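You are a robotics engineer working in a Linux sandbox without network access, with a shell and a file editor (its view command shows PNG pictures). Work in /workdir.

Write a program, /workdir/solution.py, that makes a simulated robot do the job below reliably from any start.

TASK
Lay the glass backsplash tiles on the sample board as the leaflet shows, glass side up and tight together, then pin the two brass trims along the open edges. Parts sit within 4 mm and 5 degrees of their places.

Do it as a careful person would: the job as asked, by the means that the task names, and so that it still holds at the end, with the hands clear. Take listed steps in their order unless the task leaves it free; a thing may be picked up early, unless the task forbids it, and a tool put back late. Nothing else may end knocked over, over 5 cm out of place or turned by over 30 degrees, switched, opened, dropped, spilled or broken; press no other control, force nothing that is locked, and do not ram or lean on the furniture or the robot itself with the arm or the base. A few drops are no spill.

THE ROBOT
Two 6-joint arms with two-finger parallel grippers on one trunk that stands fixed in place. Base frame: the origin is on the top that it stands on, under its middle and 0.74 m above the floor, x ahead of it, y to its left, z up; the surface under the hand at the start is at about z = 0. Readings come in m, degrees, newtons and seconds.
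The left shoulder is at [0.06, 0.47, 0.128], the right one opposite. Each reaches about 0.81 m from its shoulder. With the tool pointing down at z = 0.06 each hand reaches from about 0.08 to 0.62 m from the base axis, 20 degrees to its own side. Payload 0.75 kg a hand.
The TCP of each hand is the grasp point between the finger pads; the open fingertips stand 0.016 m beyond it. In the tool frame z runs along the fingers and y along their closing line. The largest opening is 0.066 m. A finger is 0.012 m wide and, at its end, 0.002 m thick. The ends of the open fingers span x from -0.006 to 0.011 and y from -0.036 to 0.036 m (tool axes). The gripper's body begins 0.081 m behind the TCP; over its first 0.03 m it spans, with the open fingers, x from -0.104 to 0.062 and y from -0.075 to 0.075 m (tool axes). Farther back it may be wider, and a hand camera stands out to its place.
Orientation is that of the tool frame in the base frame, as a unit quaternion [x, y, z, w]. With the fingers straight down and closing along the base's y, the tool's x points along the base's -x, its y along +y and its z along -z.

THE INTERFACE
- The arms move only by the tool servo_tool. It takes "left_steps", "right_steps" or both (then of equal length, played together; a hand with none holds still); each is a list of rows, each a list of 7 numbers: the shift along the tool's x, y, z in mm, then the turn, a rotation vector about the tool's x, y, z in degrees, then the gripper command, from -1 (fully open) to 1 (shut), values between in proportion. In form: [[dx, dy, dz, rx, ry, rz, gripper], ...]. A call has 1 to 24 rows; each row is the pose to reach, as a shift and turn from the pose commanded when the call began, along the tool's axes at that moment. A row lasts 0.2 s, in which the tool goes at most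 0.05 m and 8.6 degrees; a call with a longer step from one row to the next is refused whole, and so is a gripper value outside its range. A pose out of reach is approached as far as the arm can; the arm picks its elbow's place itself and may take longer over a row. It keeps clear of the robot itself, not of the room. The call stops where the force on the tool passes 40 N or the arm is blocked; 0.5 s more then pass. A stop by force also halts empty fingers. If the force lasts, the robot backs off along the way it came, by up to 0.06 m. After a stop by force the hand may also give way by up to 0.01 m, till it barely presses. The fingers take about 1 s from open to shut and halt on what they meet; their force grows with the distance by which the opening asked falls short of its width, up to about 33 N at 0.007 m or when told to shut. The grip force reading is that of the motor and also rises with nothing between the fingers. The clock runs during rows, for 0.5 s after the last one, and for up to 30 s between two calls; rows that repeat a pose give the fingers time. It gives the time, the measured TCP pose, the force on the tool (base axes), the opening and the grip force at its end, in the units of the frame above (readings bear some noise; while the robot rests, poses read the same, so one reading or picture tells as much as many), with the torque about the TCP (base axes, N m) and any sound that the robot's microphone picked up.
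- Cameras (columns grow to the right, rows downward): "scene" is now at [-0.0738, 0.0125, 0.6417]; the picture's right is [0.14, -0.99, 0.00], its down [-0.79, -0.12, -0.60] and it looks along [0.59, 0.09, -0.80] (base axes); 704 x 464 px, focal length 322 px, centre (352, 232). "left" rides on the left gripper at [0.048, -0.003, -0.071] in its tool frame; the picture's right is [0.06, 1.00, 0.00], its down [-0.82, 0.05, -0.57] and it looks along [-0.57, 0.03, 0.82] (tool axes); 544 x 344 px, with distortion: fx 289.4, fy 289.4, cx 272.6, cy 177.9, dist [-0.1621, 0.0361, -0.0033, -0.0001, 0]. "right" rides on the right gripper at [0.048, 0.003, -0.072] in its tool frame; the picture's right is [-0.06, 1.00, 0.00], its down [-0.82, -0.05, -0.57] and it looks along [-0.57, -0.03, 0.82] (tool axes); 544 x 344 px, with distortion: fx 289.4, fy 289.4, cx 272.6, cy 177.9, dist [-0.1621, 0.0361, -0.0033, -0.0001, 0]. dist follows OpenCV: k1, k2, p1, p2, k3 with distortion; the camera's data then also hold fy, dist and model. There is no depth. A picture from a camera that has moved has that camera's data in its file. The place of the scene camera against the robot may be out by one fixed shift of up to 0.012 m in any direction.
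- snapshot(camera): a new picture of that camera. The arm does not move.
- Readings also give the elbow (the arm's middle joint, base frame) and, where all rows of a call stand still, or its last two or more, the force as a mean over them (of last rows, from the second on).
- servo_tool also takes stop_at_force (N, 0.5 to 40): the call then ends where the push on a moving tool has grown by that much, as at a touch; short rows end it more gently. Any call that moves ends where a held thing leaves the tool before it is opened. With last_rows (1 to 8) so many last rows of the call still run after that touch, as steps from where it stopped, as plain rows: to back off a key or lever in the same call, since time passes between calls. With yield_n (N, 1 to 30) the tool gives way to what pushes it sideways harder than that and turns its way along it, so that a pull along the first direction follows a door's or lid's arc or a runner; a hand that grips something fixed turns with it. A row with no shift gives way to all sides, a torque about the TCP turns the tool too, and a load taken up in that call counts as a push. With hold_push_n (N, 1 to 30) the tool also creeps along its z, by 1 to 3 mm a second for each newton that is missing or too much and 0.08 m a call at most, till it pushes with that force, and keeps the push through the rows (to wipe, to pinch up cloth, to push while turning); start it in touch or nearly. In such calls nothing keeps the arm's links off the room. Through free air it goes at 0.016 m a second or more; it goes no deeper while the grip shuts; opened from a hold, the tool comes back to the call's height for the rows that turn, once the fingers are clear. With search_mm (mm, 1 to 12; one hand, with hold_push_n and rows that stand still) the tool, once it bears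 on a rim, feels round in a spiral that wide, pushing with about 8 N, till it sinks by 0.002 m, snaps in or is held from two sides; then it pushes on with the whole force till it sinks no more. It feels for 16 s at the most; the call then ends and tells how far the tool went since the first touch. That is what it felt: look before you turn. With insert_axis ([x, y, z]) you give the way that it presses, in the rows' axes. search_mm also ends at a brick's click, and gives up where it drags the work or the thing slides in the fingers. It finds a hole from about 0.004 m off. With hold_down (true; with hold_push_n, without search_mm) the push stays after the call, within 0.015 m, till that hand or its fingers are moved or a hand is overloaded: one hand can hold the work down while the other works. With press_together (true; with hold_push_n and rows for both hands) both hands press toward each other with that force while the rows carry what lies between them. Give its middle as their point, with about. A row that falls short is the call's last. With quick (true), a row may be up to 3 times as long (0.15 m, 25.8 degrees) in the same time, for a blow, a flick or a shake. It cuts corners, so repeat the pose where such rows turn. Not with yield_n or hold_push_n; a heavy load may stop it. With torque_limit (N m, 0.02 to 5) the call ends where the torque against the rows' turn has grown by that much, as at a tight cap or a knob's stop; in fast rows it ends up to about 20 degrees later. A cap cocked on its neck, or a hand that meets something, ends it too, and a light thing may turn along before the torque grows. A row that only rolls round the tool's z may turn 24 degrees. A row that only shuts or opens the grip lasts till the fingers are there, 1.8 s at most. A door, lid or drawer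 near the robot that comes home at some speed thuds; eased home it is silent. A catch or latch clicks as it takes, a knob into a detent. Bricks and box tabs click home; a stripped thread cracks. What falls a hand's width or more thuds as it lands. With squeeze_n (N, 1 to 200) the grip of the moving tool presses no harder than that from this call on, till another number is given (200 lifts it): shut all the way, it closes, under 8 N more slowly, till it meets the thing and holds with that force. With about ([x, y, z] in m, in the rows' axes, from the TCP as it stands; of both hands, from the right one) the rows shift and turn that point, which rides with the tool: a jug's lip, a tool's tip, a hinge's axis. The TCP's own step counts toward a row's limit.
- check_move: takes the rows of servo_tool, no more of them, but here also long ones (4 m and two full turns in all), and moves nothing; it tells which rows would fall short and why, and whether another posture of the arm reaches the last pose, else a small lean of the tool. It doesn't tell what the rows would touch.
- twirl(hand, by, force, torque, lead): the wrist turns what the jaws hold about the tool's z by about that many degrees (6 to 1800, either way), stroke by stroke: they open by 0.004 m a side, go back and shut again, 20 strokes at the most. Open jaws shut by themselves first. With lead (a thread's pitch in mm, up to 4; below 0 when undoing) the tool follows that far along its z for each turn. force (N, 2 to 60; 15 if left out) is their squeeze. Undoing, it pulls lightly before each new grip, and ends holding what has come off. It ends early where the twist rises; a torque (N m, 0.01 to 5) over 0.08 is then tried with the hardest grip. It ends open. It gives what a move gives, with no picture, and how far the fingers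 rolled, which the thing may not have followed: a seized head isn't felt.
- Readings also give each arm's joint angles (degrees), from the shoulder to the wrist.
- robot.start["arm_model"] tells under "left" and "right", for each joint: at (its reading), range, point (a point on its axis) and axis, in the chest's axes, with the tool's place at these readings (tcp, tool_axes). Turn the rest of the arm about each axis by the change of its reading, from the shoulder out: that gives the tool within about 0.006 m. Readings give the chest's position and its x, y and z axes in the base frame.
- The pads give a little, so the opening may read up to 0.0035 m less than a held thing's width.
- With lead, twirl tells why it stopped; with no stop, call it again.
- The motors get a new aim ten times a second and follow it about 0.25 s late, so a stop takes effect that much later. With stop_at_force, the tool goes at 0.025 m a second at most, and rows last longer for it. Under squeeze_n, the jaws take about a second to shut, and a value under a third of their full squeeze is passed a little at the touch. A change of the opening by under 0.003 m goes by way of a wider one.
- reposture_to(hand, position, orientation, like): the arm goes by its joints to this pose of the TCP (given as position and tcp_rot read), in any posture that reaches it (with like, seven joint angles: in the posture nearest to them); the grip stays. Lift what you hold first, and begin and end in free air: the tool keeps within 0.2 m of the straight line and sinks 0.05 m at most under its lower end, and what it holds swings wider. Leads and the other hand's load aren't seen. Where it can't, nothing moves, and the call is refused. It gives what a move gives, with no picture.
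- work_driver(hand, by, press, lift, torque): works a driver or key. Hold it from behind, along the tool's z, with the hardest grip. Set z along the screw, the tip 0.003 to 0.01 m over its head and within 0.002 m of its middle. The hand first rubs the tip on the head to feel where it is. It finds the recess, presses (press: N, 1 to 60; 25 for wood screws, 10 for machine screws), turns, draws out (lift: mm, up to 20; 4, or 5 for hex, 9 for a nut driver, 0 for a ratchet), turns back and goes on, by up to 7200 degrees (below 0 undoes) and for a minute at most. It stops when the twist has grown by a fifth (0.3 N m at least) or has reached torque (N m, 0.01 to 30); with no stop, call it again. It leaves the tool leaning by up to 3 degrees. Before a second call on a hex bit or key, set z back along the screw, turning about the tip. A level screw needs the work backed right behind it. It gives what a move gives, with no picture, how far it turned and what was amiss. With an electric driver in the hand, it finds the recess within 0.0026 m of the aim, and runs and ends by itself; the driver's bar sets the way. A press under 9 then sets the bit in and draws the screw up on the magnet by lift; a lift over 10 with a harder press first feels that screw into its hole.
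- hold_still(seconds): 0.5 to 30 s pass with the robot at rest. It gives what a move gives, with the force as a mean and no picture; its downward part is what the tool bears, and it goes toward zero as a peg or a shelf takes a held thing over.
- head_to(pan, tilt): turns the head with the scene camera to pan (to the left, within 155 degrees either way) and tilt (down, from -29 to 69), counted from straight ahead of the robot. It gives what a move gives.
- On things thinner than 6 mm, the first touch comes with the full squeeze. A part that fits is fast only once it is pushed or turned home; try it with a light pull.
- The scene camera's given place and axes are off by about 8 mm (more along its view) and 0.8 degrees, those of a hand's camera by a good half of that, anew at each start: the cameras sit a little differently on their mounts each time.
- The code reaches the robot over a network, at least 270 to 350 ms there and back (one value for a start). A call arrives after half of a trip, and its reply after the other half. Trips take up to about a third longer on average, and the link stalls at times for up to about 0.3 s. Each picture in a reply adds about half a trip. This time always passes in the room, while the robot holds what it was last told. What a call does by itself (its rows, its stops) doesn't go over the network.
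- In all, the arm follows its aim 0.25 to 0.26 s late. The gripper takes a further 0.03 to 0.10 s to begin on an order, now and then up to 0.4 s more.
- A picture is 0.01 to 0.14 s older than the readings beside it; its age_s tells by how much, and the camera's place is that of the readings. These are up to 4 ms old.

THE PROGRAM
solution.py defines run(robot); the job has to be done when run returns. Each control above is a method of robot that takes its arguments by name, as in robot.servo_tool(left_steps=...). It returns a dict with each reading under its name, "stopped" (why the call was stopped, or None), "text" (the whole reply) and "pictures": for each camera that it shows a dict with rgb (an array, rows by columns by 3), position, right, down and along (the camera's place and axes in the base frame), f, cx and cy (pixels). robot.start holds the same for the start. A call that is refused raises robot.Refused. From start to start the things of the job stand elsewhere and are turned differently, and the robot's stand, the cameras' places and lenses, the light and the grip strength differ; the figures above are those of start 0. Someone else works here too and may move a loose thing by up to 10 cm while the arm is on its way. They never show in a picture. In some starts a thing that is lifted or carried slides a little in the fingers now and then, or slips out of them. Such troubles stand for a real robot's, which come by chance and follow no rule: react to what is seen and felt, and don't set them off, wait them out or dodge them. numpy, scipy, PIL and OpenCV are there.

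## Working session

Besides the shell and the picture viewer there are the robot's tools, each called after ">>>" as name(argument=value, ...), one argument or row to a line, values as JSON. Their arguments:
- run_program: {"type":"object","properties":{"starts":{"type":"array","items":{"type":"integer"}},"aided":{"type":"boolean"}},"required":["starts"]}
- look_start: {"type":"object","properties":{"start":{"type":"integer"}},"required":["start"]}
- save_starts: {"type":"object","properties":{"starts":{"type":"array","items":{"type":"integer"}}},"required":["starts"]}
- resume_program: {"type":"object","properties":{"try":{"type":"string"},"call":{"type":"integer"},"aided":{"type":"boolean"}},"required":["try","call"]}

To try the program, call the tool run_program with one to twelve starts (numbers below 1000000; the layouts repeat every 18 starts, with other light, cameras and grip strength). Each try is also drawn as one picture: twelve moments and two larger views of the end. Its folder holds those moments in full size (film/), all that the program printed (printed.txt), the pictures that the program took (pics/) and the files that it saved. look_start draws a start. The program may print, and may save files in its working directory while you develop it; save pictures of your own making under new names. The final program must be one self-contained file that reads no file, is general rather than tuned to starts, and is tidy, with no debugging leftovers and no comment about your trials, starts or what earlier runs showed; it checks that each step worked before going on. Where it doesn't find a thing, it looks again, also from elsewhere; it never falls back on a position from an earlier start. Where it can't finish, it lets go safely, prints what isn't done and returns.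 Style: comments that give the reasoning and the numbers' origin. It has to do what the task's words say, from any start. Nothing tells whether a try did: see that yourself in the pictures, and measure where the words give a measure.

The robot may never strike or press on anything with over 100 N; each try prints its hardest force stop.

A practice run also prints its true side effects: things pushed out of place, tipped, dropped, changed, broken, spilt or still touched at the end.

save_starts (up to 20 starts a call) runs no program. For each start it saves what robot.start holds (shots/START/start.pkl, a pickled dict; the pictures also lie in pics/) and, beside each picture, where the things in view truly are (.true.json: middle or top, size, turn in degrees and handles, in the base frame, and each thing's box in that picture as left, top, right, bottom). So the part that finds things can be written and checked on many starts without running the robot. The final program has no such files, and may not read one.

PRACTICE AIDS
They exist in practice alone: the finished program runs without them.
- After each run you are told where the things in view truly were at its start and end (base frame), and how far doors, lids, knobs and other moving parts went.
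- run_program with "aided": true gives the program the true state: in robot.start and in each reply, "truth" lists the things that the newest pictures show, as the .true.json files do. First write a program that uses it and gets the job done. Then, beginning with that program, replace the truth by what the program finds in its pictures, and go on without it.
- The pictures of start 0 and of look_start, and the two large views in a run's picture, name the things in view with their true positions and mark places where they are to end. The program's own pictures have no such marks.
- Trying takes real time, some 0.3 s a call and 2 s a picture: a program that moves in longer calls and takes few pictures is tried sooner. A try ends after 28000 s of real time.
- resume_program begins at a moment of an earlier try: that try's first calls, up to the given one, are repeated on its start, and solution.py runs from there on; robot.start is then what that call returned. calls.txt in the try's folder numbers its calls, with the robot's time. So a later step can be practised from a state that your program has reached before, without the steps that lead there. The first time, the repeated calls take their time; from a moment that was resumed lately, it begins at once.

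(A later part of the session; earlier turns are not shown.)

>>> run_program(
  starts=[0,7,12,13,1,3,22,5,6,8,10,16],
  aided=true,
)

```text
start 0: the program ran to its end; ended at 1184 s after 489 calls; force stops 0; side effects: none; picture: runs/035_start0/film.png
truly, at the start (base frame, m): sample board middle [0.367, 0.111, 0.017], turned -79.0 degrees; green tile middle [0.601, 0.578, 0.026], turned -88.0 degrees; green tile middle [0.521, 0.576, 0.026], turned -88.0 degrees; green half tile middle [0.524, 0.456, 0.026], turned -88.0 degrees; blue mosaic strip middle [0.367, -0.155, 0.026], turned -88.0 degrees; blue mosaic strip middle [0.422, -0.154, 0.026], turned -88.0 degrees; white half tile middle [0.444, 0.453, 0.026], turned -88.0 degrees; white tile middle [0.487, -0.149, 0.026], turned -88.0 degrees; white tile middle [0.441, 0.573, 0.026], turned -88.0 degrees; green tile middle [0.302, -0.154, 0.026], turned -88.0 degrees; teal tile middle [0.361, 0.571, 0.026], turned -88.0 degrees; teal half tile middle [0.604, 0.458, 0.026], turned -88.0 degrees; short brass trim middle [0.339, -0.294, 0.026], turned -23.0 degrees; long brass trim middle [0.345, -0.397, 0.012], turned 174.0 degrees; trim board middle [0.388, -0.207, 0.015], turned -88.0 degrees; tile board middle [0.492, 0.53, 0.011], turned -88.0 degrees
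truly, at the end (base frame, m): sample board middle [0.367, 0.111, 0.017], turned -79.0 degrees; green tile middle [0.446, 0.111, 0.024], turned 101.0 degrees; green tile middle [0.427, 0.209, 0.024], turned 101.0 degrees; white tile middle [0.383, 0.049, 0.024], turned -79.0 degrees; white tile middle [0.364, 0.146, 0.024], turned 101.0 degrees; green tile middle [0.302, -0.154, 0.026], turned -88.0 degrees; teal tile middle [0.361, 0.571, 0.026], turned -88.0 degrees; teal half tile middle [0.604, 0.458, 0.026], turned -88.0 degrees; short brass trim middle [0.339, -0.294, 0.026], turned -23.0 degrees; long brass trim middle [0.345, -0.397, 0.012], turned 174.0 degrees; trim board middle [0.388, -0.207, 0.015], turned -88.0 degrees; round vase middle [0.65, -0.51, 0.095], turned 110.0 degrees
t=193 Trouble: the green tile is no longer at [0.4 0.3 0. ]
t=473 Trouble: the left fingers came down on something
t=1126 Trouble: the right fingers came down on something
t=1174 Trouble: the left arm can't reach [ 0.3 -0.2  0.1]
t=1174 Trouble: the left arm can't reach [ 0.3 -0.2  0.1]
t=1174 Trouble: the left arm can't reach [ 0.3 -0.2  0.1]
t=1174 Trouble: the left arm can't reach [ 0.3 -0.2  0.1]
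t=1174 Trouble: the left arm can't reach [ 0.3 -0.2  0.1]
t=1174 Trouble: the left arm can't reach [ 0.3 -0.2  0.1]
t=1174 Trouble: the left arm can't reach [ 0.3 -0.2  0.1]
t=1174 Trouble: the left arm can't reach [ 0.3 -0.2  0.1]
t=1174 Trouble: the left arm can't reach [ 0.3 -0.2  0.1]
t=1174 Trouble: the left arm can't reach [ 0.3 -0.2  0.1]
t=1174 FAILED after 7 drops, 8 laid: the left arm can't reach [ 0.3 -0.2  0.1]
t=1174 Trouble: the left arm can't reach [ 0.3 -0.2  0.1]
t=1182 Trouble: the left arm can't reach [ 0.3 -0.2  0.1]
calls 489 pics 140 sim s 1183.4 cpu 120

start 7: the program ran to its end; ended at 2028 s after 911 calls; force stops 0; side effects: none; picture: runs/035_start7/film.png
truly, at the start (base frame, m): sample board middle [0.305, 0.076, 0.017], turned 9.0 degrees; green tile middle [0.547, 0.458, 0.026], turned -93.0 degrees; green half tile middle [0.46, 0.344, 0.026], turned -93.0 degrees; blue mosaic strip middle [0.316, -0.188, 0.026], turned -88.0 degrees; blue mosaic strip middle [0.371, -0.186, 0.026], turned -88.0 degrees; white half tile middle [0.38, 0.348, 0.026], turned -93.0 degrees; white tile middle [0.435, -0.181, 0.026], turned -88.0 degrees; white tile middle [0.388, 0.468, 0.026], turned -93.0 degrees; green tile middle [0.251, -0.188, 0.026], turned -88.0 degrees; teal tile middle [0.308, 0.473, 0.026], turned -93.0 degrees; teal half tile middle [0.54, 0.339, 0.026], turned -93.0 degrees; short brass trim middle [0.352, -0.311, 0.026], turned -178.0 degrees; long brass trim middle [0.28, -0.405, 0.019], turned -29.0 degrees; trim board middle [0.338, -0.24, 0.015], turned -88.0 degrees; leaflet middle [0.653, 0.038, 0.133], turned -97.0 degrees; tile board middle [0.435, 0.42, 0.011], turned -93.0 degrees
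truly, at the end (base frame, m): sample board middle [0.305, 0.076, 0.017], turned 9.0 degrees; green tile middle [0.228, 0.017, 0.024], turned -171.0 degrees; teal tile middle [0.326, 0.033, 0.024], turned 9.0 degrees; teal half tile middle [0.4, 0.045, 0.024], turned 9.0 degrees; short brass trim middle [0.423, 0.104, 0.023], turned 99.0 degrees; long brass trim middle [0.301, -0.005, 0.023], turned 9.0 degrees; tile board middle [0.435, 0.42, 0.011], turned -93.0 degrees; trim board middle [0.338, -0.24, 0.015], turned -88.0 degrees; round vase middle [0.65, -0.56, 0.095], turned 110.0 degrees; scroll arm middle [0.275, 0.338, -0.231], turned -90.0 degrees; scroll arm middle [0.175, 0.338, -0.231], turned -90.0 degrees
t=636 Trouble: the blue mosaic strip is no longer at [ 0.3 -0.2  0. ]
t=767 Trouble: the left fingers came down on something
t=1868 Trouble: the long brass trim is no longer at [ 0.3 -0.2  0. ]
calls 911 pics 234 sim s 2027.6 cpu 212

start 12: the program ran to its end; ended at 1895 s after 1013 calls; force stops 0; side effects: none; picture: runs/035_start12/film.png
truly, at the start (base frame, m): sample board middle [0.302, 0.107, 0.017], turned -4.0 degrees; green tile middle [0.459, 0.454, 0.026], turned -85.0 degrees; green tile middle [0.379, 0.447, 0.026], turned -85.0 degrees; green half tile middle [0.389, 0.328, 0.026], turned -85.0 degrees; blue mosaic strip middle [0.318, -0.209, 0.026], turned -93.0 degrees; blue mosaic strip middle [0.373, -0.212, 0.026], turned -93.0 degrees; white half tile middle [0.309, 0.321, 0.026], turned -85.0 degrees; white tile middle [0.438, -0.212, 0.026], turned -93.0 degrees; white tile middle [0.299, 0.44, 0.026], turned -85.0 degrees; teal half tile middle [0.469, 0.334, 0.026], turned -85.0 degrees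; short brass trim middle [0.332, -0.312, 0.028], turned -3.0 degrees; long brass trim middle [0.375, -0.435, 0.019], turned -144.0 degrees; tile board middle [0.353, 0.4, 0.011], turned -85.0 degrees; trim board middle [0.335, -0.262, 0.015], turned -93.0 degrees; leaflet middle [0.668, 0.071, 0.133], turned -91.0 degrees
truly, at the end (base frame, m): sample board middle [0.302, 0.107, 0.017], turned -4.0 degrees; green tile middle [0.322, 0.183, 0.024], turned -4.0 degrees; green half tile middle [0.396, 0.178, 0.024], turned -94.0 degrees; blue mosaic strip middle [0.357, 0.143, 0.024], turned -4.0 degrees; white tile middle [0.366, 0.105, 0.024], turned 176.0 degrees; teal tile middle [0.313, 0.059, 0.024], turned 176.0 degrees; teal half tile middle [0.387, 0.054, 0.024], turned 86.0 degrees; short brass trim middle [0.424, 0.106, 0.023], turned -94.0 degrees; long brass trim middle [0.28, 0.029, 0.023], turned -4.0 degrees; tile board middle [0.353, 0.4, 0.011], turned -85.0 degrees; trim board middle [0.335, -0.262, 0.015], turned -93.0 degrees; round vase middle [0.65, -0.56, 0.095], turned 110.0 degrees; scroll arm middle [0.275, 0.338, -0.231], turned -90.0 degrees; scroll arm middle [0.375, 0.338, -0.231], turned -90.0 degrees; scroll arm middle [0.175, 0.338, -0.231], turned -90.0 degrees
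t=995 Trouble: the right arm stopped in row 8 (right hand): the held thing left the tool; the commanded pose is now the measured one
t=1230 Trouble: the right arm stopped in row 9 (right hand): the held thing left the tool; the commanded pose is now the measured one
calls 1013 pics 214 sim s 1894.7 cpu 203

start 13: the program ran to its end; ended at 2184 s after 1113 calls; force stops 0; side effects: none; picture: runs/035_start13/film.png
truly, at the start (base frame, m): sample board middle [0.288, 0.045, 0.017], turned 88.0 degrees; green tile middle [0.451, 0.469, 0.026], turned -96.0 degrees; green tile middle [0.371, 0.477, 0.026], turned -96.0 degrees; green half tile middle [0.36, 0.358, 0.026], turned -96.0 degrees; blue mosaic strip middle [0.293, -0.233, 0.026], turned -81.0 degrees; blue mosaic strip middle [0.348, -0.225, 0.026], turned -81.0 degrees; white half tile middle [0.28, 0.365, 0.026], turned -96.0 degrees; white tile middle [0.412, -0.212, 0.026], turned -81.0 degrees; white tile middle [0.292, 0.485, 0.026], turned -96.0 degrees; teal half tile middle [0.439, 0.35, 0.026], turned -96.0 degrees; short brass trim middle [0.342, -0.461, 0.012], turned 153.0 degrees; long brass trim middle [0.336, -0.38, 0.028], turned 9.0 degrees; trim board middle [0.321, -0.281, 0.015], turned -81.0 degrees; tile board middle [0.337, 0.435, 0.011], turned -96.0 degrees; leaflet middle [0.623, 0.043, 0.133], turned -93.0 degrees
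truly, at the end (base frame, m): sample board middle [0.288, 0.045, 0.017], turned 88.0 degrees; green tile middle [0.33, -0.043, 0.024], turned 88.0 degrees; white half tile middle [0.28, -0.065, 0.024], turned 178.0 degrees; white tile middle [0.287, 0.109, 0.024], turned -92.0 degrees; white tile middle [0.283, 0.009, 0.024], turned 88.0 degrees; teal tile middle [0.334, 0.057, 0.024], turned -92.0 degrees; teal half tile middle [0.338, 0.132, 0.024], turned 178.0 degrees; short brass trim middle [0.284, 0.167, 0.023], turned 178.0 degrees; long brass trim middle [0.366, 0.026, 0.023], turned 88.0 degrees; tile board middle [0.337, 0.435, 0.011], turned -96.0 degrees; trim board middle [0.321, -0.281, 0.015], turned -81.0 degrees; round vase middle [0.6, -0.56, 0.095], turned 110.0 degrees; scroll arm middle [0.225, 0.338, -0.231], turned -90.0 degrees; scroll arm middle [0.125, 0.338, -0.231], turned -90.0 degrees
t=358 Trouble: the green half tile is no longer at [0.3 0.2 0. ]
t=1102 Trouble: the left arm stopped in row 9 (left hand): the held thing left the tool; the commanded pose is now the measured one
t=1151 Trouble: the left arm stopped in row 16 (left hand): the held thing left the tool; the commanded pose is now the measured one
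t=1202 Trouble: the left fingers came down on something
t=1215 Trouble: the left fingers came down on something
t=1226 Trouble: the left fingers came down on something
t=1396 Trouble: the left fingers came down on something
t=1512 Trouble: the left arm fell short of its goal
t=1512 Trouble: no hand can bring the teal tile to its place
t=1888 Trouble: the right fingers came down on something
t=1902 Trouble: the right fingers came down on something
calls 1113 pics 252 sim s 2183.7 cpu 230

start 1: the program ran to its end; ended at 1895 s after 868 calls; force stops 0; side effects: none; picture: runs/035_start1/film.png
truly, at the start (base frame, m): sample board middle [0.313, 0.116, 0.017], turned -94.0 degrees; green tile middle [0.453, 0.571, 0.026], turned -77.0 degrees; green tile middle [0.375, 0.553, 0.026], turned -77.0 degrees; green half tile middle [0.403, 0.436, 0.026], turned -77.0 degrees; white half tile middle [0.325, 0.418, 0.026], turned -77.0 degrees; white tile middle [0.297, 0.535, 0.026], turned -77.0 degrees; teal half tile middle [0.48, 0.455, 0.026], turned -77.0 degrees; short brass trim middle [0.283, -0.242, 0.028], turned -2.0 degrees; long brass trim middle [0.226, -0.336, 0.012], turned -179.0 degrees; round vase middle [0.6, -0.51, 0.095], turned 110.0 degrees; tile board middle [0.356, 0.502, 0.011], turned -77.0 degrees; trim board middle [0.285, -0.192, 0.015], turned -92.0 degrees; leaflet middle [0.584, 0.095, 0.133], turned -84.0 degrees
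truly, at the end (base frame, m): sample board middle [0.315, 0.124, 0.017], turned -95.0 degrees; green tile middle [0.391, 0.102, 0.024], turned 85.0 degrees; green tile middle [0.4, 0.202, 0.024], turned 85.0 degrees; green half tile middle [0.384, 0.028, 0.024], turned 85.0 degrees; blue mosaic strip middle [0.362, 0.193, 0.024], turned -95.0 degrees; blue mosaic strip middle [0.351, 0.069, 0.024], turned -95.0 degrees; white half tile middle [0.328, 0.233, 0.024], turned 175.0 degrees; white tile middle [0.313, 0.06, 0.024], turned -95.0 degrees; white tile middle [0.321, 0.159, 0.024], turned 85.0 degrees; green tile middle [0.276, 0.213, 0.024], turned -95.0 degrees; teal tile middle [0.267, 0.113, 0.024], turned 85.0 degrees; teal half tile middle [0.261, 0.039, 0.024], turned 175.0 degrees; short brass trim middle [0.313, 0.002, 0.023], turned -5.0 degrees; long brass trim middle [0.237, 0.146, 0.023], turned 85.0 degrees; tile board middle [0.356, 0.502, 0.011], turned -77.0 degrees; trim board middle [0.285, -0.192, 0.015], turned -92.0 degrees
t=1785 Trouble: the right arm can't reach [0.2 0.2 0.1]
calls 868 pics 211 sim s 1895.2 cpu 156

start 3: the program ran to its end; ended at 1829 s after 880 calls; force stops 0; side effects: none; picture: runs/035_start3/film.png
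truly, at the start (base frame, m): sample board middle [0.315, 0.076, 0.017], turned -166.0 degrees; green tile middle [0.459, 0.433, 0.026], turned -93.0 degrees; green tile middle [0.379, 0.437, 0.026], turned -93.0 degrees; green half tile middle [0.373, 0.318, 0.026], turned -93.0 degrees; blue mosaic strip middle [0.37, -0.204, 0.026], turned -96.0 degrees; blue mosaic strip middle [0.424, -0.21, 0.026], turned -96.0 degrees; white half tile middle [0.293, 0.322, 0.026], turned -93.0 degrees; white tile middle [0.489, -0.214, 0.026], turned -96.0 degrees; white tile middle [0.299, 0.441, 0.026], turned -93.0 degrees; green tile middle [0.305, -0.194, 0.026], turned -96.0 degrees; teal tile middle [0.219, 0.445, 0.026], turned -93.0 degrees; teal half tile middle [0.453, 0.314, 0.026], turned -93.0 degrees; short brass trim middle [0.271, -0.303, 0.021], turned 162.0 degrees; long brass trim middle [0.333, -0.417, 0.012], turned -2.0 degrees; trim board middle [0.384, -0.258, 0.015], turned -96.0 degrees; tile board middle [0.347, 0.394, 0.011], turned -93.0 degrees
truly, at the end (base frame, m): sample board middle [0.315, 0.075, 0.017], turned -166.0 degrees; green tile middle [0.32, -0.003, 0.024], turned -166.0 degrees; green tile middle [0.416, 0.02, 0.024], turned -166.0 degrees; green half tile middle [0.247, -0.021, 0.024], turned -76.0 degrees; blue mosaic strip middle [0.274, 0.024, 0.024], turned -166.0 degrees; blue mosaic strip middle [0.396, 0.053, 0.024], turned -166.0 degrees; white half tile middle [0.423, 0.098, 0.024], turned 14.0 degrees; white tile middle [0.254, 0.057, 0.024], turned -166.0 degrees; white tile middle [0.351, 0.08, 0.024], turned 14.0 degrees; green tile middle [0.388, 0.14, 0.024], turned 14.0 degrees; teal tile middle [0.291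, 0.117, 0.024], turned 14.0 degrees; teal half tile middle [0.218, 0.1, 0.024], turned -76.0 degrees; short brass trim middle [0.199, 0.038, 0.023], turned -76.0 degrees; long brass trim middle [0.312, 0.156, 0.023], turned 14.0 degrees; tile board middle [0.347, 0.394, 0.011], turned -93.0 degrees; trim board middle [0.384, -0.258, 0.015], turned -96.0 degrees
t=452 Trouble: the right fingers came down on something
t=1476 Trouble: the fingers shut to 0 mm on the short brass trim
t=1728 Trouble: the left arm stopped in row 9 (left hand): the held thing left the tool; the commanded pose is now the measured one
calls 880 pics 206 sim s 1829.0 cpu 154

start 22: the program ran to its end; ended at 2653 s after 1296 calls; force stops 0; side effects: none; picture: runs/035_start22/film.png
truly, at the start (base frame, m): sample board middle [0.302, 0.061, 0.017], turned -98.0 degrees; green tile middle [0.464, 0.527, 0.026], turned -81.0 degrees; green tile middle [0.385, 0.514, 0.026], turned -81.0 degrees; green half tile middle [0.404, 0.396, 0.026], turned -81.0 degrees; white half tile middle [0.325, 0.384, 0.026], turned -81.0 degrees; white tile middle [0.34, -0.198, 0.026], turned -91.0 degrees; white tile middle [0.306, 0.502, 0.026], turned -81.0 degrees; green tile middle [0.155, -0.194, 0.026], turned -91.0 degrees; teal half tile middle [0.483, 0.408, 0.026], turned -81.0 degrees; long brass trim middle [0.237, -0.351, 0.028], turned -1.0 degrees; trim board middle [0.239, -0.251, 0.015], turned -91.0 degrees; leaflet middle [0.574, 0.092, 0.133], turned -90.0 degrees; tile board middle [0.363, 0.465, 0.011], turned -81.0 degrees
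truly, at the end (base frame, m): sample board middle [0.302, 0.061, 0.017], turned -98.0 degrees; green tile middle [0.376, 0.035, 0.024], turned -98.0 degrees; green tile middle [0.391, 0.134, 0.024], turned -98.0 degrees; green half tile middle [0.366, -0.039, 0.024], turned -8.0 degrees; blue mosaic strip middle [0.334, 0.004, 0.024], turned -98.0 degrees; blue mosaic strip middle [0.353, 0.127, 0.024], turned -98.0 degrees; white half tile middle [0.321, 0.169, 0.024], turned -8.0 degrees; white tile middle [0.296, -0.003, 0.024], turned -98.0 degrees; white tile middle [0.31, 0.096, 0.024], turned 82.0 degrees; green tile middle [0.269, 0.152, 0.024], turned 82.0 degrees; teal tile middle [0.254, 0.053, 0.024], turned -98.0 degrees; teal half tile middle [0.243, -0.021, 0.024], turned -98.0 degrees; short brass trim middle [0.293, -0.06, 0.023], turned -8.0 degrees; long brass trim middle [0.225, 0.088, 0.023], turned -98.0 degrees; tile board middle [0.363, 0.465, 0.011], turned -81.0 degrees; trim board middle [0.239, -0.25, 0.015], turned -92.0 degrees
t=980 Trouble: the white half tile is no longer at [0.3 0.2 0. ]
t=1151 Trouble: the white half tile is no longer at [0.3 0.2 0. ]
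t=2193 Trouble: the fingers shut to 0 mm on the short brass trim
calls 1296 pics 308 sim s 2652.9 cpu 268

start 5: the program ran to its end; ended at 1916 s after 811 calls; force stops 0; side effects: none; picture: runs/035_start5/film.png
truly, at the start (base frame, m): sample board middle [0.35, 0.096, 0.017], turned -86.0 degrees; green tile middle [0.502, 0.522, 0.026], turned -100.0 degrees; green tile middle [0.423, 0.536, 0.026], turned -100.0 degrees; green half tile middle [0.403, 0.418, 0.026], turned -100.0 degrees; blue mosaic strip middle [0.299, -0.212, 0.026], turned -95.0 degrees; blue mosaic strip middle [0.354, -0.217, 0.026], turned -95.0 degrees; white half tile middle [0.324, 0.431, 0.026], turned -100.0 degrees; white tile middle [0.419, -0.219, 0.026], turned -95.0 degrees; white tile middle [0.344, 0.55, 0.026], turned -100.0 degrees; green tile middle [0.234, -0.204, 0.026], turned -95.0 degrees; teal tile middle [0.265, 0.563, 0.026], turned -100.0 degrees; teal half tile middle [0.481, 0.404, 0.026], turned -100.0 degrees; short brass trim middle [0.31, -0.316, 0.028], turned -5.0 degrees; long brass trim middle [0.156, -0.139, 0.012], turned 76.0 degrees; trim board middle [0.315, -0.266, 0.015], turned -95.0 degrees; tile board middle [0.386, 0.497, 0.011], turned -100.0 degrees
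truly, at the end (base frame, m): sample board middle [0.351, 0.096, 0.017], turned -86.0 degrees; green tile middle [0.423, 0.186, 0.024], turned 94.0 degrees; green tile middle [0.429, 0.086, 0.024], turned 94.0 degrees; green half tile middle [0.434, 0.012, 0.024], turned -176.0 degrees; blue mosaic strip middle [0.394, 0.046, 0.024], turned -86.0 degrees; blue mosaic strip middle [0.386, 0.171, 0.024], turned -86.0 degrees; white half tile middle [0.347, 0.206, 0.024], turned -176.0 degrees; white tile middle [0.352, 0.131, 0.024], turned -86.0 degrees; white tile middle [0.358, 0.032, 0.024], turned 94.0 degrees; green tile middle [0.299, 0.178, 0.024], turned -86.0 degrees; teal tile middle [0.305, 0.078, 0.024], turned -86.0 degrees; teal half tile middle [0.31, 0.003, 0.024], turned -176.0 degrees; short brass trim middle [0.367, -0.025, 0.023], turned 4.0 degrees; long brass trim middle [0.27, 0.106, 0.023], turned -86.0 degrees; tile board middle [0.386, 0.497, 0.011], turned -100.0 degrees; trim board middle [0.315, -0.266, 0.015], turned -95.0 degrees
t=684 Trouble: the right fingers came down on something
calls 811 pics 220 sim s 1916.0 cpu 154

start 6: the program ran to its end; ended at 1754 s after 760 calls; force stops 0; side effects: none; picture: runs/035_start6/film.png
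truly, at the start (base frame, m): sample board middle [0.379, 0.07, 0.017], turned -6.0 degrees; green tile middle [0.495, 0.464, 0.026], turned -100.0 degrees; green tile middle [0.416, 0.479, 0.026], turned -100.0 degrees; green half tile middle [0.395, 0.361, 0.026], turned -100.0 degrees; blue mosaic strip middle [0.326, -0.239, 0.026], turned -89.0 degrees; blue mosaic strip middle [0.381, -0.238, 0.026], turned -89.0 degrees; white half tile middle [0.316, 0.375, 0.026], turned -100.0 degrees; white tile middle [0.445, -0.234, 0.026], turned -89.0 degrees; white tile middle [0.338, 0.493, 0.026], turned -100.0 degrees; green tile middle [0.26, -0.237, 0.026], turned -89.0 degrees; teal tile middle [0.259, 0.507, 0.026], turned -100.0 degrees; teal half tile middle [0.474, 0.346, 0.026], turned -100.0 degrees; short brass trim middle [0.347, -0.34, 0.028], turned 1.0 degrees; long brass trim middle [0.385, -0.459, 0.019], turned 145.0 degrees; trim board middle [0.346, -0.29, 0.015], turned -89.0 degrees; tile board middle [0.379, 0.44, 0.011], turned -100.0 degrees
truly, at the end (base frame, m): sample board middle [0.379, 0.07, 0.017], turned -6.0 degrees; green tile middle [0.401, 0.146, 0.024], turned 174.0 degrees; green half tile middle [0.475, 0.138, 0.024], turned -6.0 degrees; blue mosaic strip middle [0.434, 0.105, 0.024], turned 174.0 degrees; white tile middle [0.443, 0.067, 0.024], turned 174.0 degrees; teal tile middle [0.388, 0.023, 0.024], turned -6.0 degrees; teal half tile middle [0.463, 0.015, 0.024], turned -6.0 degrees; short brass trim middle [0.501, 0.067, 0.023], turned 84.0 degrees; tile board middle [0.379, 0.44, 0.011], turned -100.0 degrees; trim board middle [0.347, -0.29, 0.015], turned -89.0 degrees; round vase middle [0.65, -0.56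, 0.095], turned 110.0 degrees; scroll arm middle [0.275, 0.338, -0.231], turned -90.0 degrees; scroll arm middle [0.375, 0.338, -0.231], turned -90.0 degrees; scroll arm middle [0.175, 0.338, -0.231], turned -90.0 degrees
t=596 Trouble: the right fingers came down on something
t=606 Trouble: the right fingers came down on something
calls 760 pics 208 sim s 1753.4 cpu 152

start 8: the program ran to its end; ended at 2346 s after 1135 calls; force stops 0; side effects: none; picture: runs/035_start8/film.png
truly, at the start (base frame, m): sample board middle [0.33, -0.065, 0.017], turned -90.0 degrees; green tile middle [0.437, 0.334, 0.026], turned -105.0 degrees; green tile middle [0.36, 0.355, 0.026], turned -105.0 degrees; green half tile middle [0.328, 0.24, 0.026], turned -105.0 degrees; blue mosaic strip middle [0.375, -0.331, 0.026], turned -92.0 degrees; white tile middle [0.44, -0.33, 0.026], turned -92.0 degrees; white tile middle [0.282, 0.377, 0.026], turned -105.0 degrees; green tile middle [0.255, -0.323, 0.026], turned -92.0 degrees; teal tile middle [0.205, 0.398, 0.026], turned -105.0 degrees; teal half tile middle [0.405, 0.218, 0.026], turned -105.0 degrees; short brass trim middle [0.336, -0.431, 0.028], turned -2.0 degrees; long brass trim middle [0.268, -0.514, 0.019], turned 25.0 degrees; trim board middle [0.338, -0.381, 0.015], turned -92.0 degrees; leaflet middle [0.62, -0.04, 0.133], turned -90.0 degrees; tile board middle [0.319, 0.32, 0.011], turned -105.0 degrees; round vase middle [0.6, -0.66, 0.095], turned 110.0 degrees
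truly, at the end (base frame, m): sample board middle [0.33, -0.065, 0.017], turned -90.0 degrees; green tile middle [0.407, 0.021, 0.024], turned -90.0 degrees; green tile middle [0.283, 0.021, 0.024], turned -90.0 degrees; green half tile middle [0.408, -0.153, 0.024], turned -180.0 degrees; blue mosaic strip middle [0.37, -0.116, 0.024], turned -90.0 degrees; blue mosaic strip middle [0.37, 0.008, 0.024], turned -90.0 degrees; white half tile middle [0.333, 0.046, 0.024], turned -180.0 degrees; white tile middle [0.333, -0.029, 0.024], turned -90.0 degrees; white tile middle [0.333, -0.129, 0.024], turned -90.0 degrees; green tile middle [0.407, -0.079, 0.024], turned 90.0 degrees; teal tile middle [0.284, -0.079, 0.024], turned -90.0 degrees; teal half tile middle [0.284, -0.154, 0.024], turned -90.0 degrees; short brass trim middle [0.339, -0.186, 0.023], turned -180.0 degrees; long brass trim middle [0.25, -0.049, 0.023], turned 90.0 degrees; trim board middle [0.337, -0.381, 0.015], turned -92.0 degrees; tile board middle [0.319, 0.32, 0.011], turned -105.0 degrees
t=254 Trouble: the right fingers came down on something
t=263 Trouble: the right fingers came down on something
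t=566 Trouble: the fingers shut to 37 mm on the green tile
t=748 Trouble: the right fingers came down on something
t=966 Trouble: the right fingers came down on something
t=977 Trouble: the right fingers came down on something
t=988 Trouble: the right fingers came down on something
t=1001 Trouble: the right fingers came down on something
t=1014 Trouble: the right fingers came down on something
t=1086 Trouble: the right fingers came down on something
t=1609 Trouble: the left fingers came down on something
t=1622 Trouble: the left fingers came down on something
t=1636 Trouble: the left fingers came down on something
t=1656 Trouble: the left fingers came down on something
calls 1135 pics 286 sim s 2346.2 cpu 228

start 10: the program ran to its end; ended at 1995 s after 832 calls; force stops 0; side effects: none; picture: runs/035_start10/film.png
truly, at the start (base frame, m): sample board middle [0.409, 0.051, 0.017], turned -86.0 degrees; green tile middle [0.453, 0.49, 0.026], turned -88.0 degrees; green half tile middle [0.459, 0.37, 0.026], turned -88.0 degrees; blue mosaic strip middle [0.35, -0.203, 0.026], turned -90.0 degrees; blue mosaic strip middle [0.405, -0.203, 0.026], turned -90.0 degrees; white half tile middle [0.379, 0.367, 0.026], turned -88.0 degrees; white tile middle [0.47, -0.2, 0.026], turned -90.0 degrees; green tile middle [0.285, -0.2, 0.026], turned -90.0 degrees; teal half tile middle [0.538, 0.374, 0.026], turned -88.0 degrees; short brass trim middle [0.302, -0.393, 0.012], turned -5.0 degrees; long brass trim middle [0.195, -0.13, 0.012], turned 74.0 degrees; trim board middle [0.37, -0.255, 0.015], turned -90.0 degrees; leaflet middle [0.672, 0.045, 0.133], turned -89.0 degrees; tile board middle [0.425, 0.444, 0.011], turned -88.0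 degrees
truly, at the end (base frame, m): sample board middle [0.409, 0.051, 0.017], turned -86.0 degrees; green tile middle [0.488, 0.043, 0.024], turned -86.0 degrees; green tile middle [0.48, 0.142, 0.024], turned 94.0 degrees; green half tile middle [0.493, -0.032, 0.024], turned -86.0 degrees; blue mosaic strip middle [0.444, 0.127, 0.024], turned -86.0 degrees; blue mosaic strip middle [0.453, 0.003, 0.024], turned -86.0 degrees; white half tile middle [0.404, 0.161, 0.024], turned -86.0 degrees; white tile middle [0.417, -0.012, 0.024], turned -86.0 degrees; white tile middle [0.41, 0.087, 0.024], turned 94.0 degrees; green tile middle [0.356, 0.132, 0.024], turned -86.0 degrees; teal tile middle [0.364, 0.033, 0.024], turned 95.0 degrees; teal half tile middle [0.37, -0.042, 0.024], turned 5.0 degrees; short brass trim middle [0.427, -0.069, 0.023], turned -176.0 degrees; long brass trim middle [0.329, 0.061, 0.023], turned 94.0 degrees; tile board middle [0.425, 0.444, 0.011], turned -88.0 degrees; trim board middle [0.37, -0.255, 0.015], turned -90.0 degrees
t=185 Trouble: the green tile is no longer at [0.5 0.3 0. ]
t=861 Trouble: the left fingers came down on something
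t=928 Trouble: the white half tile is no longer at [0.4 0.2 0. ]
t=1567 Trouble: the left arm stopped in row 8 (left hand): the held thing left the tool; the commanded pose is now the measured one
calls 832 pics 238 sim s 1995.2 cpu 206

start 16: the program ran to its end; ended at 2208 s after 956 calls; force stops 0; side effects: none; picture: runs/035_start16/film.png
truly, at the start (base frame, m): sample board middle [0.347, 0.159, 0.017], turned -86.0 degrees; green tile middle [0.438, 0.518, 0.026], turned -99.0 degrees; green tile middle [0.359, 0.531, 0.026], turned -99.0 degrees; green half tile middle [0.34, 0.412, 0.026], turned -99.0 degrees; blue mosaic strip middle [0.367, -0.136, 0.026], turned -99.0 degrees; blue mosaic strip middle [0.421, -0.144, 0.026], turned -99.0 degrees; white half tile middle [0.261, 0.425, 0.026], turned -99.0 degrees; white tile middle [0.486, -0.151, 0.026], turned -99.0 degrees; white tile middle [0.28, 0.544, 0.026], turned -99.0 degrees; green tile middle [0.303, -0.123, 0.026], turned -99.0 degrees; teal tile middle [0.201, 0.556, 0.026], turned -99.0 degrees; teal half tile middle [0.419, 0.4, 0.026], turned -99.0 degrees; short brass trim middle [0.242, -0.255, 0.02], turned 29.0 degrees; long brass trim middle [0.17, -0.029, 0.012], turned -86.0 degrees; round vase middle [0.65, -0.46, 0.095], turned 110.0 degrees; tile board middle [0.322, 0.491, 0.011], turned -99.0 degrees
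truly, at the end (base frame, m): sample board middle [0.348, 0.159, 0.017], turned -85.0 degrees; green tile middle [0.418, 0.25, 0.024], turned 95.0 degrees; green tile middle [0.426, 0.151, 0.024], turned 95.0 degrees; green half tile middle [0.432, 0.077, 0.024], turned -175.0 degrees; blue mosaic strip middle [0.382, 0.235, 0.024], turned -85.0 degrees; blue mosaic strip middle [0.392, 0.111, 0.024], turned 95.0 degrees; white half tile middle [0.342, 0.269, 0.024], turned -175.0 degrees; white tile middle [0.356, 0.096, 0.024], turned -85.0 degrees; white tile middle [0.348, 0.195, 0.024], turned 95.0 degrees; green tile middle [0.295, 0.24, 0.024], turned -85.0 degrees; teal tile middle [0.303, 0.141, 0.024], turned 95.0 degrees; teal half tile middle [0.308, 0.067, 0.024], turned -175.0 degrees; short brass trim middle [0.366, 0.038, 0.023], turned -175.0 degrees; long brass trim middle [0.267, 0.169, 0.023], turned 95.0 degrees; tile board middle [0.322, 0.491, 0.011], turned -99.0 degrees; trim board middle [0.379, -0.19, 0.015], turned -99.0 degrees
t=1190 Trouble: the right fingers came down on something
t=1200 Trouble: the right fingers came down on something
t=1209 Trouble: the right fingers came down on something
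t=2020 Trouble: the left fingers came down on something
t=2038 Trouble: the left fingers came down on something
t=2050 Trouble: the left fingers came down on something
calls 956 pics 254 sim s 2207.9 cpu 236
```

```bash
cd /workdir; ls; tail -40 runs/035_start0/notes.txt; cat runs/035_start0/printed.txt | tail -30
```

```text
__pycache__
build.sh
dev
old
pics
runs
shots
solution.py
src
start0
v
383 t=935 p113 inspect white half tile [ 0.7  0.8  0.1 -0.1 -0.  -0.2]
383 t=935 p113 insist SAVE tile white half tile
390 t=949 p115 pick True left white tile [437. 571.  27.] lean 0 gap 48.6
395 t=964 p116 lower [-0.8  1.3  1.9  0.4  0.2 -0.1]
404 t=986 p117 push white tile [0. 1. 0.] [  0. -14.   0.]
406 t=988 p118 inspect white tile [ 1.9  0.6  0.2 -0.  -0.   0. ]
412 t=1003 p119 push white tile [-1.  0.  0.] [ 1.9 -0.  -0. ]
414 t=1006 p120 inspect white tile [ 1.  -0.6 -0.   0.   0.1 -0.2]
414 t=1006 p120 insist SAVE tile white tile
422 t=1024 p122 pick True right white tile [ 482. -151.   27.] lean 23 gap 48.8
423 t=1027 p122 DROP white tile row 6 of 11 [367.  39.  67.]
426 t=1030 p123 locate_board [362.5 109.1  19.6   0.    0.1 -79.1]
435 t=1054 p127 find_tumbled white tile (array([406., -28.,  27.]), 'tilt 13')
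435 t=1054 p127 look_for white tile [367.  39.  67.] -> [406. -28.  27.] tilt 13  TRUE [409. -24.  27.] tilt 11
444 t=1082 p129 pick True right white tile [404. -27.  27.] lean 23 gap 48.9
447 t=1088 p130 lower [ 0.6  1.1  0.3  0.  -0.   0.3]
458 t=1114 p131 push white tile [0. 1. 0.] [  0. -14.   0.]
460 t=1118 p132 inspect white tile [ 2.3 -0.4  0.4  0.   0.1  0.2]
464 t=1126 p133 PRINT Trouble: the right fingers came down on something
467 t=1130 p134 inspect white tile [-0.9 -0.4  0.3  0.  -0.1  0.1]
473 t=1144 p135 push white tile [-1.  0.  0.] [ 3. -0. -0.]
475 t=1146 p136 inspect white tile [ 2.4 -0.4  0.4  0.   0.1  0.2]
481 t=1159 p137 push white tile [-1.  0.  0.] [ 2.4 -0.  -0. ]
483 t=1162 p138 inspect white tile [-1.  -0.5  0.2  0.  -0.1 -0. ]
483 t=1162 p138 insist SAVE tile white tile
487 t=1174 p139 PRINT Trouble: the left arm can't reach [ 0.3 -0.2  0.1]
487 t=1174 p139 PRINT Trouble: the left arm can't reach [ 0.3 -0.2  0.1]
487 t=1174 p139 PRINT Trouble: the left arm can't reach [ 0.3 -0.2  0.1]
487 t=1174 p139 PRINT Trouble: the left arm can't reach [ 0.3 -0.2  0.1]
487 t=1174 p139 PRINT Trouble: the left arm can't reach [ 0.3 -0.2  0.1]
487 t=1174 p139 PRINT Trouble: the left arm can't reach [ 0.3 -0.2  0.1]
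487 t=1174 p139 PRINT Trouble: the left arm can't reach [ 0.3 -0.2  0.1]
487 t=1174 p139 PRINT Trouble: the left arm can't reach [ 0.3 -0.2  0.1]
487 t=1174 p139 PRINT Trouble: the left arm can't reach [ 0.3 -0.2  0.1]
487 t=1174 p139 PRINT Trouble: the left arm can't reach [ 0.3 -0.2  0.1]
487 t=1174 p139 PRINT FAILED after 7 drops, 8 laid: the left arm can't reach [ 0.3 -0.2  0.1]
487 t=1174 p139 phase 2 trouble the left arm can't reach [ 0.3 -0.2  0.1]
487 t=1174 p139 phase 2 trouble the left arm can't reach [ 0.3 -0.2  0.1]
487 t=1174 p139 PRINT Trouble: the left arm can't reach [ 0.3 -0.2  0.1]
488 t=1182 p139 PRINT Trouble: the left arm can't reach [ 0.3 -0.2  0.1]
t=193 Trouble: the green tile is no longer at [0.4 0.3 0. ]
t=473 Trouble: the left fingers came down on something
t=1126 Trouble: the right fingers came down on something
t=1174 Trouble: the left arm can't reach [ 0.3 -0.2  0.1]
t=1174 Trouble: the left arm can't reach [ 0.3 -0.2  0.1]
t=1174 Trouble: the left arm can't reach [ 0.3 -0.2  0.1]
t=1174 Trouble: the left arm can't reach [ 0.3 -0.2  0.1]
t=1174 Trouble: the left arm can't reach [ 0.3 -0.2  0.1]
t=1174 Trouble: the left arm can't reach [ 0.3 -0.2  0.1]
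t=1174 Trouble: the left arm can't reach [ 0.3 -0.2  0.1]
t=1174 Trouble: the left arm can't reach [ 0.3 -0.2  0.1]
t=1174 Trouble: the left arm can't reach [ 0.3 -0.2  0.1]
t=1174 Trouble: the left arm can't reach [ 0.3 -0.2  0.1]
t=1174 FAILED after 7 drops, 8 laid: the left arm can't reach [ 0.3 -0.2  0.1]
t=1174 Trouble: the left arm can't reach [ 0.3 -0.2  0.1]
t=1182 Trouble: the left arm can't reach [ 0.3 -0.2  0.1]
calls 489 pics 140 sim s 1183.4 cpu 120
```

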